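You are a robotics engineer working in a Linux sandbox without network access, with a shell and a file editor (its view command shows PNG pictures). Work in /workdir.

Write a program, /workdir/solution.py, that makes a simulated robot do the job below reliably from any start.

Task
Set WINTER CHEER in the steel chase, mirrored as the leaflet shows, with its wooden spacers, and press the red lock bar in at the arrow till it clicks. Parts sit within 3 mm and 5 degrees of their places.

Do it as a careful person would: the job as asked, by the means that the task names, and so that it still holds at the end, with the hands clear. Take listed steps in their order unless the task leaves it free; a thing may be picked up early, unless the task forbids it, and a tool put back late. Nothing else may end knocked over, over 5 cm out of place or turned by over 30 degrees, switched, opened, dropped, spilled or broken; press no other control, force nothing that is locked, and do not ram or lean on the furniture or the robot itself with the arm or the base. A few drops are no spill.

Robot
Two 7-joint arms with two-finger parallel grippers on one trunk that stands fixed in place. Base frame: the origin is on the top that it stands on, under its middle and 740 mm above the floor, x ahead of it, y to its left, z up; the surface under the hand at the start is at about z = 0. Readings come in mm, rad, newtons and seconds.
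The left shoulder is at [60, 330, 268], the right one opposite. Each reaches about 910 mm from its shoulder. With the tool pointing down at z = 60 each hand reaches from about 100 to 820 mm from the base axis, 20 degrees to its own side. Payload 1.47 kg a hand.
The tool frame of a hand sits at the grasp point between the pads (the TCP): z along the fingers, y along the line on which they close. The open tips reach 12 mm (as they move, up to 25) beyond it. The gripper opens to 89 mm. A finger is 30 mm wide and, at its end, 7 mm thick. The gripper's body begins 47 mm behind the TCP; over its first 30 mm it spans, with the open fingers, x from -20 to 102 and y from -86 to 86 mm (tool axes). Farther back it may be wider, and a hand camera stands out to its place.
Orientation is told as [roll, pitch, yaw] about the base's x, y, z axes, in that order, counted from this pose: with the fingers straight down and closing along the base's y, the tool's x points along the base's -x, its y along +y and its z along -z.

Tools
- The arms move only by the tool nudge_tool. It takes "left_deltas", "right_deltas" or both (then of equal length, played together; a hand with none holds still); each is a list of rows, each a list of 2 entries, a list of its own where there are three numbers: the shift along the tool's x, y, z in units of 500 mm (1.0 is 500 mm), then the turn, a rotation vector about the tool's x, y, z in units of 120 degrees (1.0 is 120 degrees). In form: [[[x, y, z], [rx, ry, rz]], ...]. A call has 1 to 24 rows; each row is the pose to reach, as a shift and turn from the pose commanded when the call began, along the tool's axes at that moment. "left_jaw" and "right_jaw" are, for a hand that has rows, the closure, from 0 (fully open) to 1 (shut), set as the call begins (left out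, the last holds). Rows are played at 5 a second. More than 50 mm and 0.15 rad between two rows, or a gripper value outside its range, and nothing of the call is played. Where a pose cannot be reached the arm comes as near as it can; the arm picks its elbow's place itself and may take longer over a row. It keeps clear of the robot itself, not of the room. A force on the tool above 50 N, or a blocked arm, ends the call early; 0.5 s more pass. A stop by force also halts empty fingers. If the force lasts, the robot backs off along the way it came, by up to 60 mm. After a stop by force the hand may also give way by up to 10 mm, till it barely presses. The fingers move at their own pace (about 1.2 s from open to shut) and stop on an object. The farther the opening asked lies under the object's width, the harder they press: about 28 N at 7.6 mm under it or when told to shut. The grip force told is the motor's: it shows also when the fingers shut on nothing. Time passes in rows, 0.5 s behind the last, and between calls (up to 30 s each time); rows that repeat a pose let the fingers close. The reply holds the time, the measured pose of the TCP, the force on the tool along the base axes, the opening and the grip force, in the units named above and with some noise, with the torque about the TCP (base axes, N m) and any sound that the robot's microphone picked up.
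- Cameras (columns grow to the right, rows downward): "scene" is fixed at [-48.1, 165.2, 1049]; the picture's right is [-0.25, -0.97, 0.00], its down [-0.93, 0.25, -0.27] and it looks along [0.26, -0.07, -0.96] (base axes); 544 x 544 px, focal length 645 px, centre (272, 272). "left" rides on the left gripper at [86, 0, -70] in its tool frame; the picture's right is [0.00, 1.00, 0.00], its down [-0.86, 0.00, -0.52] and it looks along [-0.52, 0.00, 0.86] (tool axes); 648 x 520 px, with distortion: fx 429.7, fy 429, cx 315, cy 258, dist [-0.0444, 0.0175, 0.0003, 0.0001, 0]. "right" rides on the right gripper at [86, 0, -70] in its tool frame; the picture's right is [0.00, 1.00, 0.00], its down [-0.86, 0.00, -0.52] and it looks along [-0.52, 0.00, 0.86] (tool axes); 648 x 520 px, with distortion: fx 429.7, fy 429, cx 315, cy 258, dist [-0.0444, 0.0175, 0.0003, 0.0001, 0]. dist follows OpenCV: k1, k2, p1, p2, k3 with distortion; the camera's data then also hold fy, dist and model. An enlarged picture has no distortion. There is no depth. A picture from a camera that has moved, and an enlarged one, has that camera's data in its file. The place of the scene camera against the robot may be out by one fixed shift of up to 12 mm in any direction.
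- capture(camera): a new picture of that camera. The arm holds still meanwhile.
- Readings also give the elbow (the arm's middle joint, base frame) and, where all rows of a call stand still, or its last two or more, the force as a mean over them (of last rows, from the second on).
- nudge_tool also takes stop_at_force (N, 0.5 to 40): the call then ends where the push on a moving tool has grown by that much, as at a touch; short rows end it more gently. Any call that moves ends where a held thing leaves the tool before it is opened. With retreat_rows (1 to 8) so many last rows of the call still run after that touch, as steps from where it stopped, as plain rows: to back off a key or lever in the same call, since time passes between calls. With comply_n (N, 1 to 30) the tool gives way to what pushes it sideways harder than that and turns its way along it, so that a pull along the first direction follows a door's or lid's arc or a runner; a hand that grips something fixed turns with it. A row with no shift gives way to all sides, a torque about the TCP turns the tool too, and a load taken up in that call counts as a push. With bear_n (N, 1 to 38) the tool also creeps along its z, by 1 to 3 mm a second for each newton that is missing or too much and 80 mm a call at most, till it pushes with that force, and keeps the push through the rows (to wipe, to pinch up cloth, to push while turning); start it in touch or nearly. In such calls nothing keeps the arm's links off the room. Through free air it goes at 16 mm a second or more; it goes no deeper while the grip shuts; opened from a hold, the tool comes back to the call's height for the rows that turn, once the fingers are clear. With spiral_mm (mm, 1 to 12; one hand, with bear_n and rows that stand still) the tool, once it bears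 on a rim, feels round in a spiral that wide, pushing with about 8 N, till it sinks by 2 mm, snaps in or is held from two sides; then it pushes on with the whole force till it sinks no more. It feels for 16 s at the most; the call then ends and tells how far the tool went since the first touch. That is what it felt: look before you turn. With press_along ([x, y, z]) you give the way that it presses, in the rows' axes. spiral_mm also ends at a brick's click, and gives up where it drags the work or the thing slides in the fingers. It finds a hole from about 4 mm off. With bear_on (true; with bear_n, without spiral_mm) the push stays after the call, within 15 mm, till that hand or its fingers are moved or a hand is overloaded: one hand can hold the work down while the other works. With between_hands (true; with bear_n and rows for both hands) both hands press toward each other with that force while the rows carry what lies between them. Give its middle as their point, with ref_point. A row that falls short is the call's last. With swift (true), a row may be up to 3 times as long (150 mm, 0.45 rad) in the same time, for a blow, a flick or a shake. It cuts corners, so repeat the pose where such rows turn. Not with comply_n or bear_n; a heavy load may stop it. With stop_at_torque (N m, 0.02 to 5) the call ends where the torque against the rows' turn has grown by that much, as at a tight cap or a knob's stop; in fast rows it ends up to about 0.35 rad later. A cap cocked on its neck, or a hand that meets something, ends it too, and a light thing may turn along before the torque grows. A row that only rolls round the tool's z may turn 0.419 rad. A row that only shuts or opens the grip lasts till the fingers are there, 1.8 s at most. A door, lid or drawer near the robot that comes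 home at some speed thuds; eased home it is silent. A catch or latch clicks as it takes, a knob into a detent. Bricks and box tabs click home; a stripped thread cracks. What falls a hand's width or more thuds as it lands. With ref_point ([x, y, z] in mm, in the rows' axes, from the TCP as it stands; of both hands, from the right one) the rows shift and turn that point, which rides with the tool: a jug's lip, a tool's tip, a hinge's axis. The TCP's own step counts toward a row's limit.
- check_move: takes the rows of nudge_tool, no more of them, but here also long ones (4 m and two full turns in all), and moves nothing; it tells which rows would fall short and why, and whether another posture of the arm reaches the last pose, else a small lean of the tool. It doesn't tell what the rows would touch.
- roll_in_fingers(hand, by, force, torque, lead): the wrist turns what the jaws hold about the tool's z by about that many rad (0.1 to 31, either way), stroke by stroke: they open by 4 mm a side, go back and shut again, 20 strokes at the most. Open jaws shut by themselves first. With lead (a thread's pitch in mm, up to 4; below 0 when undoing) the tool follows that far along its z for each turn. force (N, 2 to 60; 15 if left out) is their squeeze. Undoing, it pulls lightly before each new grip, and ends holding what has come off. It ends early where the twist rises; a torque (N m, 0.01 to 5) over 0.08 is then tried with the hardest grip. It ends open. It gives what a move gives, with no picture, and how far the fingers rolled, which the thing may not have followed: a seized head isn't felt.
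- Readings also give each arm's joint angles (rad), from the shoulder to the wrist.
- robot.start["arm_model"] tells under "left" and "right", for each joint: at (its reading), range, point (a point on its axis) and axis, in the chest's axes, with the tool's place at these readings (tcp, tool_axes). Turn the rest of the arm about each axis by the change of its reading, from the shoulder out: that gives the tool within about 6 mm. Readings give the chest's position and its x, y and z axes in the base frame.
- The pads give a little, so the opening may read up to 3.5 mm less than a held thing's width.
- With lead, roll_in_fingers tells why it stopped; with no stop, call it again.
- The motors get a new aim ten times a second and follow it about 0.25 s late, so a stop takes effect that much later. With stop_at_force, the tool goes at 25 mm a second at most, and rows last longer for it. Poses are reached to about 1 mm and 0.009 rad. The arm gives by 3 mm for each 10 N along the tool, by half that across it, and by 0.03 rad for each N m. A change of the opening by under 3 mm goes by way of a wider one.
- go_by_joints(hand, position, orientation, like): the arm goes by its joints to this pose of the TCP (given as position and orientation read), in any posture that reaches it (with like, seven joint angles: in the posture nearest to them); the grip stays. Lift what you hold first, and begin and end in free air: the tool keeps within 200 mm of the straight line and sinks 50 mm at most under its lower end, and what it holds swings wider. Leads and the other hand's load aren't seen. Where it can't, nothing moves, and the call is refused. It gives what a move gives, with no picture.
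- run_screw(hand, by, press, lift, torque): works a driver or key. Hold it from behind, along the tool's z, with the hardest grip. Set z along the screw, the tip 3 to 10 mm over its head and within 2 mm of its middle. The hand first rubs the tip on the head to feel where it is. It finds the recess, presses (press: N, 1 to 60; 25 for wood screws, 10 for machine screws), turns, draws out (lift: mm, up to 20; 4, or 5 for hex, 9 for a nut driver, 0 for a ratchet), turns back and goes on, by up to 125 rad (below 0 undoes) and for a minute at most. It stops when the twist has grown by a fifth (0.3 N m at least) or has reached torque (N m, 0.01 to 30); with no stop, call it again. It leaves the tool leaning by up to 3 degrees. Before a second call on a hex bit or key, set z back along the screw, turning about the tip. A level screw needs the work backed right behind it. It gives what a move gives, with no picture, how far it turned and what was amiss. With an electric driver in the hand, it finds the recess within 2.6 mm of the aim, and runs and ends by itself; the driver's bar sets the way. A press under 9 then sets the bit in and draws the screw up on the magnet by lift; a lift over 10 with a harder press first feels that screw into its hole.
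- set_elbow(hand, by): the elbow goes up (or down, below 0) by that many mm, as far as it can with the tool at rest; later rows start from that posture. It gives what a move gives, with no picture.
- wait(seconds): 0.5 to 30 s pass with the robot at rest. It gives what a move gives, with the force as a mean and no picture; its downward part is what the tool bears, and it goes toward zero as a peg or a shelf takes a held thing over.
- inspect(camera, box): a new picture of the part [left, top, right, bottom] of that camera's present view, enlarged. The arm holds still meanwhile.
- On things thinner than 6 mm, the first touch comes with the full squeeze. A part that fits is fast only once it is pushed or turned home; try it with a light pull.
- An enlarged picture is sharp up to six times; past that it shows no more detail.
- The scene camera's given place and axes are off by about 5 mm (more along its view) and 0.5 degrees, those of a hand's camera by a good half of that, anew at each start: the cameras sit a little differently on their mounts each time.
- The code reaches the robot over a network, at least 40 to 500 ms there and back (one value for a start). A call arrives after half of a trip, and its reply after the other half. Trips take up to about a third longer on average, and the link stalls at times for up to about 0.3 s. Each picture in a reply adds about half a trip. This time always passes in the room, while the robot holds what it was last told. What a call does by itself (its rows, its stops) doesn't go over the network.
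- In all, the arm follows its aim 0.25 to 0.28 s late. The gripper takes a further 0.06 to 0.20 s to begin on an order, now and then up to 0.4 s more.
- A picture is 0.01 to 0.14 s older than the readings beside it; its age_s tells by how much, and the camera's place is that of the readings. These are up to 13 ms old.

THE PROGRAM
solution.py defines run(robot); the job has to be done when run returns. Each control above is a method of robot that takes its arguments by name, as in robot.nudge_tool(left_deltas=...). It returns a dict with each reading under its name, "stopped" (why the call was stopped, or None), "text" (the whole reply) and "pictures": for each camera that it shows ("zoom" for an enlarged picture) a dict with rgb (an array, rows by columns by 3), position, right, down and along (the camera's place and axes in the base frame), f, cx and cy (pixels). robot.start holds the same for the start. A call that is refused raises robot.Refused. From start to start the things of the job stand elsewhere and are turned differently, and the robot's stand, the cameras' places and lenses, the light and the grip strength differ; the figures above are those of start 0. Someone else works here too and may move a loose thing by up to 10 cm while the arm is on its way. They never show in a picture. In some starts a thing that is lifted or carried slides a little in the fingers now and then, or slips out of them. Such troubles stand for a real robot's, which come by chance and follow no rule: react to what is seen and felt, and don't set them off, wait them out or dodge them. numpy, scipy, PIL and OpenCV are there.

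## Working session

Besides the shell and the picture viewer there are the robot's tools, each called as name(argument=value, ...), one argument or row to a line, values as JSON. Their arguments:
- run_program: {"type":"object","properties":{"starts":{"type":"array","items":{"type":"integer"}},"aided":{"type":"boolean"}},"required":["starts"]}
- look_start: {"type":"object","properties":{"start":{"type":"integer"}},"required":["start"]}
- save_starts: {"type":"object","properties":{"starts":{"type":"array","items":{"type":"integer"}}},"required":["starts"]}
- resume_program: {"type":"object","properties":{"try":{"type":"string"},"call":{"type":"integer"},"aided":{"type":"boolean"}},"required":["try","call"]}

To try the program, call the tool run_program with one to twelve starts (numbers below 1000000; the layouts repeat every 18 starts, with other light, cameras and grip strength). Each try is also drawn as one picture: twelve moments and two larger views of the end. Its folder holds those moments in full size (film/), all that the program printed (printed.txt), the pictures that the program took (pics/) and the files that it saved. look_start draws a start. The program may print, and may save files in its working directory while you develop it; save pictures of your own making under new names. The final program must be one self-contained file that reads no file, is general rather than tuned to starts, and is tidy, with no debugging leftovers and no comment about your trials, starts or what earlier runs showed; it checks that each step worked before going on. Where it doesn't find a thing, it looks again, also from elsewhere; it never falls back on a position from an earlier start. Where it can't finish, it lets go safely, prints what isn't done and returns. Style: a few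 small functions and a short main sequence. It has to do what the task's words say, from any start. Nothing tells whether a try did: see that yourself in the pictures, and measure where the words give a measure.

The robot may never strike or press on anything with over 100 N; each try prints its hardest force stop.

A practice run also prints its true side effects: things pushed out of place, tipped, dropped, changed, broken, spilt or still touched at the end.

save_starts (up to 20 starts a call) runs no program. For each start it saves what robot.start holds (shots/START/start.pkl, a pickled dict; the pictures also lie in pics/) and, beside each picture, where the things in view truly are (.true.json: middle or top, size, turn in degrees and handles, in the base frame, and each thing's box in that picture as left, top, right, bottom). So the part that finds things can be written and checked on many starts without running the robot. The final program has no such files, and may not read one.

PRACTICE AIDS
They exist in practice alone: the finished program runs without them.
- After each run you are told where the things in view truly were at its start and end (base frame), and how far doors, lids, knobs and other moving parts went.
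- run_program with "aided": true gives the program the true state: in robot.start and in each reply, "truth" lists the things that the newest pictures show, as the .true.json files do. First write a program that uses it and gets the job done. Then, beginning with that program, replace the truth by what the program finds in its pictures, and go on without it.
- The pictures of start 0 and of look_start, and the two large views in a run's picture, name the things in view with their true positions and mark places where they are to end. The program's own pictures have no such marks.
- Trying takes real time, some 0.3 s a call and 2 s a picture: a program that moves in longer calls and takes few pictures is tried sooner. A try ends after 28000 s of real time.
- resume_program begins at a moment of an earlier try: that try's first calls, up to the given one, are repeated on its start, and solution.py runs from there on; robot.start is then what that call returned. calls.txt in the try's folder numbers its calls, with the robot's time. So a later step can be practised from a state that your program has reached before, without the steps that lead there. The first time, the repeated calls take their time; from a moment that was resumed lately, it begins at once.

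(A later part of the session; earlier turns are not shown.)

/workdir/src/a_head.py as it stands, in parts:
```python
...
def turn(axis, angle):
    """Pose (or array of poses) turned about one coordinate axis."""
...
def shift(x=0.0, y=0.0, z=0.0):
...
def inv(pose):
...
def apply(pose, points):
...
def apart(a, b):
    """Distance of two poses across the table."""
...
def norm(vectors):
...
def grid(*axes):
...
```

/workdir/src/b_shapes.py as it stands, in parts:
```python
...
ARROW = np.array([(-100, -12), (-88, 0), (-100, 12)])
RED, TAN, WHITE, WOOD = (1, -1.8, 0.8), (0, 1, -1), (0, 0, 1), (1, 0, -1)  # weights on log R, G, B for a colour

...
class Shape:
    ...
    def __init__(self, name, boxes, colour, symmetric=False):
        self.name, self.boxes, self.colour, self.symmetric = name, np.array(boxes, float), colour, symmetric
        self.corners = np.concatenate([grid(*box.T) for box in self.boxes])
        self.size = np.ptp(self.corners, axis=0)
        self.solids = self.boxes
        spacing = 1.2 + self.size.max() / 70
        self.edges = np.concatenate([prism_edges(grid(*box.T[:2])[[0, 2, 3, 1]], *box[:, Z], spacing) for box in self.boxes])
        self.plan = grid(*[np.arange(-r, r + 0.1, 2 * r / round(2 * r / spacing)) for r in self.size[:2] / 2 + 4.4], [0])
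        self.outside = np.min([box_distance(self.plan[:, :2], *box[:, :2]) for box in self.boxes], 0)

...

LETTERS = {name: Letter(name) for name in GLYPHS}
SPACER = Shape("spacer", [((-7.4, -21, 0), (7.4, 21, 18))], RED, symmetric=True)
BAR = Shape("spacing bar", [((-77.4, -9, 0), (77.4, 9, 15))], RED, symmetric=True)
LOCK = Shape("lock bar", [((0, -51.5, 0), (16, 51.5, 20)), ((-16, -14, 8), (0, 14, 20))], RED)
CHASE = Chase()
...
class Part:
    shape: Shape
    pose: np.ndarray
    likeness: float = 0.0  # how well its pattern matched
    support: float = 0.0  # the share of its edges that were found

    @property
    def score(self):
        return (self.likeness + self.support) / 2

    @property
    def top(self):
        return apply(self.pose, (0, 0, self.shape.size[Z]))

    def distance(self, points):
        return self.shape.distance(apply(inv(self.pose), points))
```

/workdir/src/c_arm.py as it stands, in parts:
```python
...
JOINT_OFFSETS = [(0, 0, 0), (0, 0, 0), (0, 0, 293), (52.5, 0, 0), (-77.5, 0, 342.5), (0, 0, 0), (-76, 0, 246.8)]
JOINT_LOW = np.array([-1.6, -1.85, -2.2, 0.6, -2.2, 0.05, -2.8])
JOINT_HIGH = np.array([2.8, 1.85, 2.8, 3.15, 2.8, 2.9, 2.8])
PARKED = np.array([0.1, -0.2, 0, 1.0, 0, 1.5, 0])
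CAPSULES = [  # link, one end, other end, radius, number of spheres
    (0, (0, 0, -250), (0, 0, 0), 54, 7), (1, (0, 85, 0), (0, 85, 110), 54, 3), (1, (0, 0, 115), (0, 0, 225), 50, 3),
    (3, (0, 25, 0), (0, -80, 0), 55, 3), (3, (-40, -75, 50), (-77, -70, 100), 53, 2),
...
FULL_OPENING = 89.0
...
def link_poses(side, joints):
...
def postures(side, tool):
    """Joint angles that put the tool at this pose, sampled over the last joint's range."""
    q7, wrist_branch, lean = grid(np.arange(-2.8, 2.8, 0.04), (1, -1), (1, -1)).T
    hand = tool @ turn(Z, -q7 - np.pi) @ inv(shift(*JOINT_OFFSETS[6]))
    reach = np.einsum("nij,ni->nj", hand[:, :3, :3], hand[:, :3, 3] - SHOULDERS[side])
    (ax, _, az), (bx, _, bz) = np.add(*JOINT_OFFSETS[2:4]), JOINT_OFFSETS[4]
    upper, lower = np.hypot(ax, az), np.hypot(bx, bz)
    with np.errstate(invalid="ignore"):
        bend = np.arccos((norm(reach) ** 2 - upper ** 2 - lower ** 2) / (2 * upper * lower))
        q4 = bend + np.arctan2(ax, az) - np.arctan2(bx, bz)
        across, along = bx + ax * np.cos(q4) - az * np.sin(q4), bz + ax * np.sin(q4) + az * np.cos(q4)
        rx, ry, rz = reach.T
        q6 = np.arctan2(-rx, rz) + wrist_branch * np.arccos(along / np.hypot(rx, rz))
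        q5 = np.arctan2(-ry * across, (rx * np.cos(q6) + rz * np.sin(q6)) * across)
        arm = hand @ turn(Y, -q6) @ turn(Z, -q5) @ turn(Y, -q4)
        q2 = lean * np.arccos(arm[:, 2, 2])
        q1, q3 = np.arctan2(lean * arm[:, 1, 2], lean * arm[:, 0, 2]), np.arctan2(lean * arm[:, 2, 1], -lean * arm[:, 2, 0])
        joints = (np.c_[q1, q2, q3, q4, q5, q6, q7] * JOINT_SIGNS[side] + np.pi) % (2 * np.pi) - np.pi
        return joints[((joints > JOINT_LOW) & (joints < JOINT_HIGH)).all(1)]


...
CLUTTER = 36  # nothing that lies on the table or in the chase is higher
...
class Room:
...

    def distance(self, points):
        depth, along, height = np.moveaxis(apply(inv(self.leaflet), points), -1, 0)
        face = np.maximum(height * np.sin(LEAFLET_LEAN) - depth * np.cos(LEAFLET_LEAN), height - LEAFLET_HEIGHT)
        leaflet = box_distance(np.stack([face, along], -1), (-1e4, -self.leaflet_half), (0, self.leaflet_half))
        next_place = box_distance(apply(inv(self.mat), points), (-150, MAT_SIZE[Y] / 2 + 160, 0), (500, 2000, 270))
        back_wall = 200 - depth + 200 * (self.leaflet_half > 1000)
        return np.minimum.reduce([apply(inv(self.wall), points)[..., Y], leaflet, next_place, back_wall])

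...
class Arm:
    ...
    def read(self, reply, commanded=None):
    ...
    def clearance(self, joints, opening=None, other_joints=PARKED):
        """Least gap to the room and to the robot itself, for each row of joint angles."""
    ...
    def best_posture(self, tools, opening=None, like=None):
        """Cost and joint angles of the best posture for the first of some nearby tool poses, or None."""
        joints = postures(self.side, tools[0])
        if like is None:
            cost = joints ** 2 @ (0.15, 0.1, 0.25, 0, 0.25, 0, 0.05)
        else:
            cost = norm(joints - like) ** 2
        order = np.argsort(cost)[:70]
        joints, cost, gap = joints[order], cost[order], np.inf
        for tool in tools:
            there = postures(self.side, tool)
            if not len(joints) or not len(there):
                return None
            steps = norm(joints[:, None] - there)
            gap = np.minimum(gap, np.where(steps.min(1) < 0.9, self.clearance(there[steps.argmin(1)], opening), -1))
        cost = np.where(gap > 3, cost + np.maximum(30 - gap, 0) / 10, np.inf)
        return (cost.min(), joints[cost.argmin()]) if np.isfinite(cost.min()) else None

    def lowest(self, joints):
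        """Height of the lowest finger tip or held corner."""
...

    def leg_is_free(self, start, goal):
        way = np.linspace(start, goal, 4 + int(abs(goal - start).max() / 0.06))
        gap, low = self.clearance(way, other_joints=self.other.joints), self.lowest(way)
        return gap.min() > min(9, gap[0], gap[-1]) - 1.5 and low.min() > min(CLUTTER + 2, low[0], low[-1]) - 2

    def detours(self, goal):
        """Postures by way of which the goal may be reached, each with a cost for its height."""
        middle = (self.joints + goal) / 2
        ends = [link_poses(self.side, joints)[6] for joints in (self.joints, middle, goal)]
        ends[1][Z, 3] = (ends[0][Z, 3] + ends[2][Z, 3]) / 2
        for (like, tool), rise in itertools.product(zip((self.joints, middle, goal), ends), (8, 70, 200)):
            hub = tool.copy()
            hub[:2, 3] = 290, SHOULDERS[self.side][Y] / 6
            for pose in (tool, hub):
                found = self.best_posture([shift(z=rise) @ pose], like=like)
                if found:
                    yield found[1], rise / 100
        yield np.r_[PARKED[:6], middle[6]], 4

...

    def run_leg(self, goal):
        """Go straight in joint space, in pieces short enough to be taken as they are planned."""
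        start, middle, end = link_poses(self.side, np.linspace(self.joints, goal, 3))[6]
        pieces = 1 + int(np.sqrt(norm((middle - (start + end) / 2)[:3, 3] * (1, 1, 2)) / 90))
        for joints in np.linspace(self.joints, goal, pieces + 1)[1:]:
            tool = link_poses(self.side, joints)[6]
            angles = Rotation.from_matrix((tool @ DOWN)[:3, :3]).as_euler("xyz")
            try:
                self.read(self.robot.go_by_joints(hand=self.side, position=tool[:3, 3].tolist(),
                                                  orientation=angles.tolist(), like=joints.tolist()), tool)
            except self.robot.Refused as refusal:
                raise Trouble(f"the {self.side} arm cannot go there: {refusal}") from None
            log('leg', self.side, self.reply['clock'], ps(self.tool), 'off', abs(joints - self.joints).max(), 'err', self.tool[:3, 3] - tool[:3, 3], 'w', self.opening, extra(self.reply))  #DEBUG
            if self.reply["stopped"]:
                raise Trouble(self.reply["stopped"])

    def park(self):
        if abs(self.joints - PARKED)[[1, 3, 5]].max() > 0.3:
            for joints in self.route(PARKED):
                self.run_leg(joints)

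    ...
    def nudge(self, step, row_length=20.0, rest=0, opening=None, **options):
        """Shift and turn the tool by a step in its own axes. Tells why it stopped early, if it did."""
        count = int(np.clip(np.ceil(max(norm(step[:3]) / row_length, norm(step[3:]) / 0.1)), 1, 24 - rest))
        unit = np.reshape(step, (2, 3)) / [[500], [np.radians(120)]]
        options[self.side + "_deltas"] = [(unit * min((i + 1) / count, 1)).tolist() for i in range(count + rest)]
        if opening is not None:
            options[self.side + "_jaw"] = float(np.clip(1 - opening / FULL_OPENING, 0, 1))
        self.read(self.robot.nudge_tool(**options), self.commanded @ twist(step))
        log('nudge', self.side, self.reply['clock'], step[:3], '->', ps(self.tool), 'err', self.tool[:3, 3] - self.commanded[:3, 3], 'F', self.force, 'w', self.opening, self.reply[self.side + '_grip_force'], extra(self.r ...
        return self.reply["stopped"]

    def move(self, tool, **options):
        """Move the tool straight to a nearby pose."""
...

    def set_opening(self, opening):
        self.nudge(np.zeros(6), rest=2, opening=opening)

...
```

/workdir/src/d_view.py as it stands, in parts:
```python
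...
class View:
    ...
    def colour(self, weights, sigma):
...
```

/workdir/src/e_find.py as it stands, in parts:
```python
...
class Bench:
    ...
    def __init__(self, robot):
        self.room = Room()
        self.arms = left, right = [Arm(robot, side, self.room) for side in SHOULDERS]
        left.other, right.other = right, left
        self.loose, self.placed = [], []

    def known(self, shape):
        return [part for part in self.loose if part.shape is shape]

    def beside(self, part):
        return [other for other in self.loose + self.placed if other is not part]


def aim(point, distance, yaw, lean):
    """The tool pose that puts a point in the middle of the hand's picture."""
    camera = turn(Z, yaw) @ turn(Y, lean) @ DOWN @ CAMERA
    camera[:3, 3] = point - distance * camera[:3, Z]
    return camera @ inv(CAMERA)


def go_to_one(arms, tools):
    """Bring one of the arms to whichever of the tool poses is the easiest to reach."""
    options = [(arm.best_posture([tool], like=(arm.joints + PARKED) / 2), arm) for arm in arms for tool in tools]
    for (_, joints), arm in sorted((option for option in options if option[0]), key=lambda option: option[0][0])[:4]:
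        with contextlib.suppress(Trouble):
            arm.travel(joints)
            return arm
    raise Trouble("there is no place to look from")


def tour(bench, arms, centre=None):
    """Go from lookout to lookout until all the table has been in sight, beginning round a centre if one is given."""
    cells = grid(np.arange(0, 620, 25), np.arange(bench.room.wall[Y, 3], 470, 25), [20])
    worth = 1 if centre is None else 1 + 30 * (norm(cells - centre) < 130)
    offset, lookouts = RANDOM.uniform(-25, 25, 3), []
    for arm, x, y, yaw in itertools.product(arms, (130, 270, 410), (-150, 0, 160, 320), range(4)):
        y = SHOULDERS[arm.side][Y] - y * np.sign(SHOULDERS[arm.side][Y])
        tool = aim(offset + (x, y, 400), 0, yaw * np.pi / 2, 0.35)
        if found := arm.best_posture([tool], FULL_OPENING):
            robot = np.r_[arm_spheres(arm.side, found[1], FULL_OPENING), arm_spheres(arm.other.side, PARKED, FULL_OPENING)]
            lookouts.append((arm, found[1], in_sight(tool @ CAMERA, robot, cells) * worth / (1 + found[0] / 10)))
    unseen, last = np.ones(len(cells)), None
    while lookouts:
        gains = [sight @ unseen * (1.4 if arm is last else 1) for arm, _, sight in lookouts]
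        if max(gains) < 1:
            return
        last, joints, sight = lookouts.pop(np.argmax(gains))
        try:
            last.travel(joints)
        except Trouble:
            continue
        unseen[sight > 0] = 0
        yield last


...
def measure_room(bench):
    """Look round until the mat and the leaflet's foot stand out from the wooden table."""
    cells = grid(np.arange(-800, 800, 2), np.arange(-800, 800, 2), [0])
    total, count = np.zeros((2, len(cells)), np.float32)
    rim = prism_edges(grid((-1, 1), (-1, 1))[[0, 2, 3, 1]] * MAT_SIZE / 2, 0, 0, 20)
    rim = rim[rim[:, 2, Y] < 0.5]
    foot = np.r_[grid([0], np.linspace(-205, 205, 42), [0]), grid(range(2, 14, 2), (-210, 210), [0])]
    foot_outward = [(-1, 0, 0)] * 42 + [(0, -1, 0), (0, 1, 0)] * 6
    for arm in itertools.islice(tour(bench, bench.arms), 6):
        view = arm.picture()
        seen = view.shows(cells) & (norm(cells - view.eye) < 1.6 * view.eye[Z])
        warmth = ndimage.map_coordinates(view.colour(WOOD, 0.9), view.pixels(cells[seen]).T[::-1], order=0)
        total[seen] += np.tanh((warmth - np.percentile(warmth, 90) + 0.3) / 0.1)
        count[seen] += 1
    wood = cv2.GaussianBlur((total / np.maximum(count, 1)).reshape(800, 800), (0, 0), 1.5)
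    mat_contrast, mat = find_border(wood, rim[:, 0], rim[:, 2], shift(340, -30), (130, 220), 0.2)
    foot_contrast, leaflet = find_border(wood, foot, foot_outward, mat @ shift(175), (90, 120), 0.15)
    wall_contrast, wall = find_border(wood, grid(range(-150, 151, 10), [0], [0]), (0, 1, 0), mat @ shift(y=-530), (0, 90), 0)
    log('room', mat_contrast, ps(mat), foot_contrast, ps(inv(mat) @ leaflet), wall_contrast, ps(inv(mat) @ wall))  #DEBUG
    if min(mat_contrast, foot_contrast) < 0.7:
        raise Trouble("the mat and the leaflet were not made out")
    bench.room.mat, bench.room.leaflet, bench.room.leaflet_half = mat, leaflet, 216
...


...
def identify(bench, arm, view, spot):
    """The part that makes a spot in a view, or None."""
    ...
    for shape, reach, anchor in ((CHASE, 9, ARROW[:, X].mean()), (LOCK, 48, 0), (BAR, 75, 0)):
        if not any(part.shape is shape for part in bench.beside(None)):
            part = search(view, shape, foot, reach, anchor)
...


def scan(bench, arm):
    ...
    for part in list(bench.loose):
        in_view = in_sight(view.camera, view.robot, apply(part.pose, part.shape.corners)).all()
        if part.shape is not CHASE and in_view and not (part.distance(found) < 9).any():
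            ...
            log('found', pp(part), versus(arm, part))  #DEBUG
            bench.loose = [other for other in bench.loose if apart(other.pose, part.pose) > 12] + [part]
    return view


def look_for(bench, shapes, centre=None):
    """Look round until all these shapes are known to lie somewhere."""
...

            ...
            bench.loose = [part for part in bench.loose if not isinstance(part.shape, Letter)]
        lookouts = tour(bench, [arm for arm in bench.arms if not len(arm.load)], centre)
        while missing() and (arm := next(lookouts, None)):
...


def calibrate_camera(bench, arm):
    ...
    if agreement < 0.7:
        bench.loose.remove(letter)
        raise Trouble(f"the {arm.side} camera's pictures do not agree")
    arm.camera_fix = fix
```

```bash
cd /workdir/src; cp -r /workdir/src /workdir/src_v1; python3 - <<'EOF'
s=open('c_arm.py').read()
def rep(a,b,n=1):
    global s
    assert s.count(a)>=1,a
    s=s.replace(a,b)
def cut(a,b,new):
    global s
    i=s.index(a); j=s.index(b,i); s=s[:i]+new+s[j:]
cut('JOINT_LOW =','CAPSULES =','''JOINT_LOW = np.array([-1.4, -1.5, -1.7, 0.6, -1.9, 0.1, -2.8])
JOINT_HIGH = np.array([2.1, 1.5, 1.9, 3.04, 1.9, 2.3, 2.8])
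PARKED = np.array([1.3, 0.2, -1.3, 1.1, 0, 1.5, 0])
RAISED = np.array([0.1, -0.2, 0, 1.0, 0, 1.5, 0])
''')
rep('(0, (0, 0, -250), (0, 0, 0), 54, 7), (1, (0, 85, 0), (0, 85, 110), 54, 3)','(0, (0, 0, -250), (0, 0, 0), 62, 7), (1, (0, 80, 0), (0, 80, 110), 54, 3)')
rep('''    q7, wrist_branch, lean = grid(np.arange(-2.8, 2.8, 0.04), (1, -1), (1, -1)).T''','''    q7, lean = grid(np.arange(-2.8, 2.8, 0.04), (1, -1)).T''')
rep('wrist_branch * np.arccos','np.arccos')
rep('''yield np.r_[PARKED[:6], middle[6]], 4''','''yield np.r_[RAISED[:6], middle[6]], 4''')
cut('''        joints = postures(self.side, tools[0])
        if like is None''','        order = ','''        joints = postures(self.side, tools[0])
        cost = joints ** 2 @ (0.15, 0.1, 0.25, 0, 0.25, 0, 0.05) + (0 if like is None else norm(joints - like) ** 2)
''')
cut('    def leg_is_free','    def detours','''    def stages(self, start, goal):
        """Postures along a leg, so close that the arm goes straight from each to the next. A load stays low."""
        first, middle, last = link_poses(self.side, np.linspace(start, goal, 3))[6]
        bulge = norm((middle - (first + last) / 2)[:3, 3] * (1, 1, 2))
        count = 1 + int(np.sqrt(bulge / (14 if len(self.load) else 90)))
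        way = np.linspace(start, goal, count + 1)
        for i in range(1, count) if len(self.load) else ():
            tool, line = link_poses(self.side, way[i])[6], first + (last - first) * i / count
            tool[:3, :3] = Rotation.align_vectors(line[:3, Z], tool[:3, Z])[0].as_matrix() @ tool[:3, :3]
            for pull in (1, (0, 0, 1)):
                if found := self.best_posture([shift(*(line - tool)[:3, 3] * pull) @ tool], like=way[i]):
                    way[i] = found[1]
                    break
        return way

    def leg_is_free(self, start, goal):
        pairs = itertools.pairwise(self.stages(start, goal))
        way = np.concatenate([np.linspace(a, b, 4 + int(abs(b - a).max() / 0.06)) for a, b in pairs])
        gap, low = self.clearance(way, other_joints=self.other.joints), self.lowest(way)
        return gap.min() > min(12, gap[0], gap[-1]) - 1.5 and low.min() > min(CLUTTER + 2, low[0], low[-1]) - 2

''')
cut('    def run_leg','            tool = link_poses(self.side, joints)[6]\n            angles','''    def run_leg(self, goal):
        for joints in self.stages(self.joints, goal)[1:]:
''')
rep('abs(self.joints - PARKED)[[1, 3, 5]].max() > 0.3','abs(self.joints - PARKED).max() > 0.6')
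rep('''        return self.reply["stopped"]

    def move''','''        return self.commanded is not self.tool

    def move''')
rep("Shift and turn the tool by a step in its own axes. Tells why it stopped early, if it did.","Shift and turn the tool by a step in its own axes. Tells whether it got there.")
rep('''    def set_opening''','''    def rise(self):
        """Lift the hand straight up until it is above everything on the table."""
        if (missing := CLUTTER + 6 - self.lowest(self.joints)) > 2:
            self.move(shift(z=missing) @ self.commanded, row_length=12)

    def set_opening''')
open('c_arm.py','w').write(s)

s=open('b_shapes.py').read()
rep('''RED, TAN, WHITE, WOOD = (1, -1.8, 0.8), (0, 1, -1), (0, 0, 1), (1, 0, -1)  # weights on log R, G, B for a colour''',
'''# Weights on log R, G and B that bring out a colour.
RED, OCHRE, TAN, WHITE, WOOD = (1, -1.8, 0.8), (-1, 1.8, -0.8), (0, 1, -1), (0, 0, 1), (1, 0, -1)''')
rep('''LETTERS = {name''','''class Fallen(Shape):
    """A part that lies on another face than its foot. Rolling its +x side up brings it nearer to standing."""

    def __init__(self, upright, fall):
        boxes = np.sort(apply(fall, upright.boxes), 1).round(6)
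        boxes -= (*boxes[0].mean(0)[:2], boxes[:, 0, Z].min())
        super().__init__(upright.name, boxes, RED if upright.colour == RED else OCHRE, symmetric=len(boxes) == 1)
        width, _, height = np.ptp(boxes[0], axis=0)
        self.upright, self.roll = upright, np.arctan2(width, height) + 0.26


@functools.cache
def fallen_shapes(shape):
    ways = {BAR: [(1, 1)], LOCK: [(1, 0), (1, 2), (2, 0)], SPACER: [(1, 0), (1, 1)]}.get(shape, [(1, 0), (1, 1), (2, 0)])
    return [Fallen(shape, turn(Y, tip * np.pi / 2) @ turn(Z, yaw * np.pi / 2)) for tip, yaw in ways]


LETTERS = {name''')
rep('''        self.solids = self.boxes
''','''        self.solids, self.upright, self.roll = self.boxes, self, 0.0
''')
rep('''    def distance(self, points):
        return self.shape.distance(apply(inv(self.pose), points))
''','''    @property
    def corners(self):
        return apply(self.pose, self.shape.corners)

    def distance(self, points):
        return self.shape.distance(apply(inv(self.pose), points))
''')
open('b_shapes.py','w').write(s)

s=open('e_find.py').read()
rep('''        self.loose, self.placed = [], []

    def known(self, shape):
        return [part for part in self.loose if part.shape is shape]
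''','''        self.loose, self.placed = [], []
        self.focus = None  # where something last went missing
        self.failed = []  # arms and tool poses that did not lead to a grip

    def known(self, shape):
        return [part for part in self.loose if part.shape.upright is shape]

    def forget(self, part):
        self.loose, self.focus = [other for other in self.loose if other is not part], part.top

    def note(self, part):
        """Add a loose part, in place of whatever was thought to lie there."""
        middle = part.corners[:8].mean(0)
        self.loose = [other for other in self.loose if other is not part and other.distance(middle) > -3
                      or other.shape is CHASE is not part.shape] + [part]
''')
rep('''like=(arm.joints + PARKED) / 2), arm)''','''like=arm.joints), arm)''')
rep('''def tour(bench, arms, centre=None):
    """Go from lookout to lookout until all the table has been in sight, beginning round a centre if one is given."""''','''def tour(bench):
    """Go from lookout to lookout until all the table has been in sight, beginning round the focus."""''')
rep('''worth = 1 if centre is None else 1 + 30 * (norm(cells - centre) < 130)''','''worth = 1 if bench.focus is None else 1 + 30 * (norm(cells - bench.focus) < 130)''')
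rep('itertools.product(arms, (130','itertools.product(bench.arms, (130')
rep('tour(bench, bench.arms)','tour(bench)')
rep('tour(bench, [arm for arm in bench.arms if not len(arm.load)], centre)','tour(bench)')
rep('def look_for(bench, shapes, centre=None):','def look_for(bench, shapes):')
rep('''        unseen[sight > 0] = 0
''','''        unseen[sight > 0] = 0
        last.set_opening(FULL_OPENING)
''')
rep('''            bench.loose = [other for other in bench.loose if apart(other.pose, part.pose) > 12] + [part]
''','''            bench.note(part)
''')
rep('apply(part.pose, part.shape.corners)).all()','part.corners).all()')
rep('if not any(part.shape is shape for part in bench.beside(None))','if not any(part.shape.upright is shape for part in bench.beside(None))')
rep('''        bench.loose.remove(letter)
''','''        bench.forget(letter)
''')
open('e_find.py','w').write(s)
s=open('c_arm.py').read()
rep('''        self.nudge(np.zeros(6), rest=2, opening=opening)''','''        if abs(opening - self.opening) > 1:
            self.nudge(np.zeros(6), rest=2, opening=opening)''')
open('c_arm.py','w').write(s)
EOF
grep -h 'slot spacer' ../runs/012_*/log.txt | awk '{print $11,$12}' | sort | head -5;  grep -h 'in hand' ../runs/012_*/log.txt | grep -E 'change \(3.2| 5.8 | -4.9 ' | cut -c1-150
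```

```text
0.6 0.48
0.6 0.97
0.61 0.72
0.61 0.81
0.69 0.91
330 in hand E(426.1 -265.6 41.0 / 0.1 0.1 -41.3) 0.91 0.88; change (-1.3 0.1 -0.7 / 0.0 5.8 -0.2)
205 in hand W(348.0 -31.5 38.0 / 0.2 -2.4 -91.4) 0.76 0.77; change (3.2 0.8 -4.9 / 0.3 -2.3 0.0)
```

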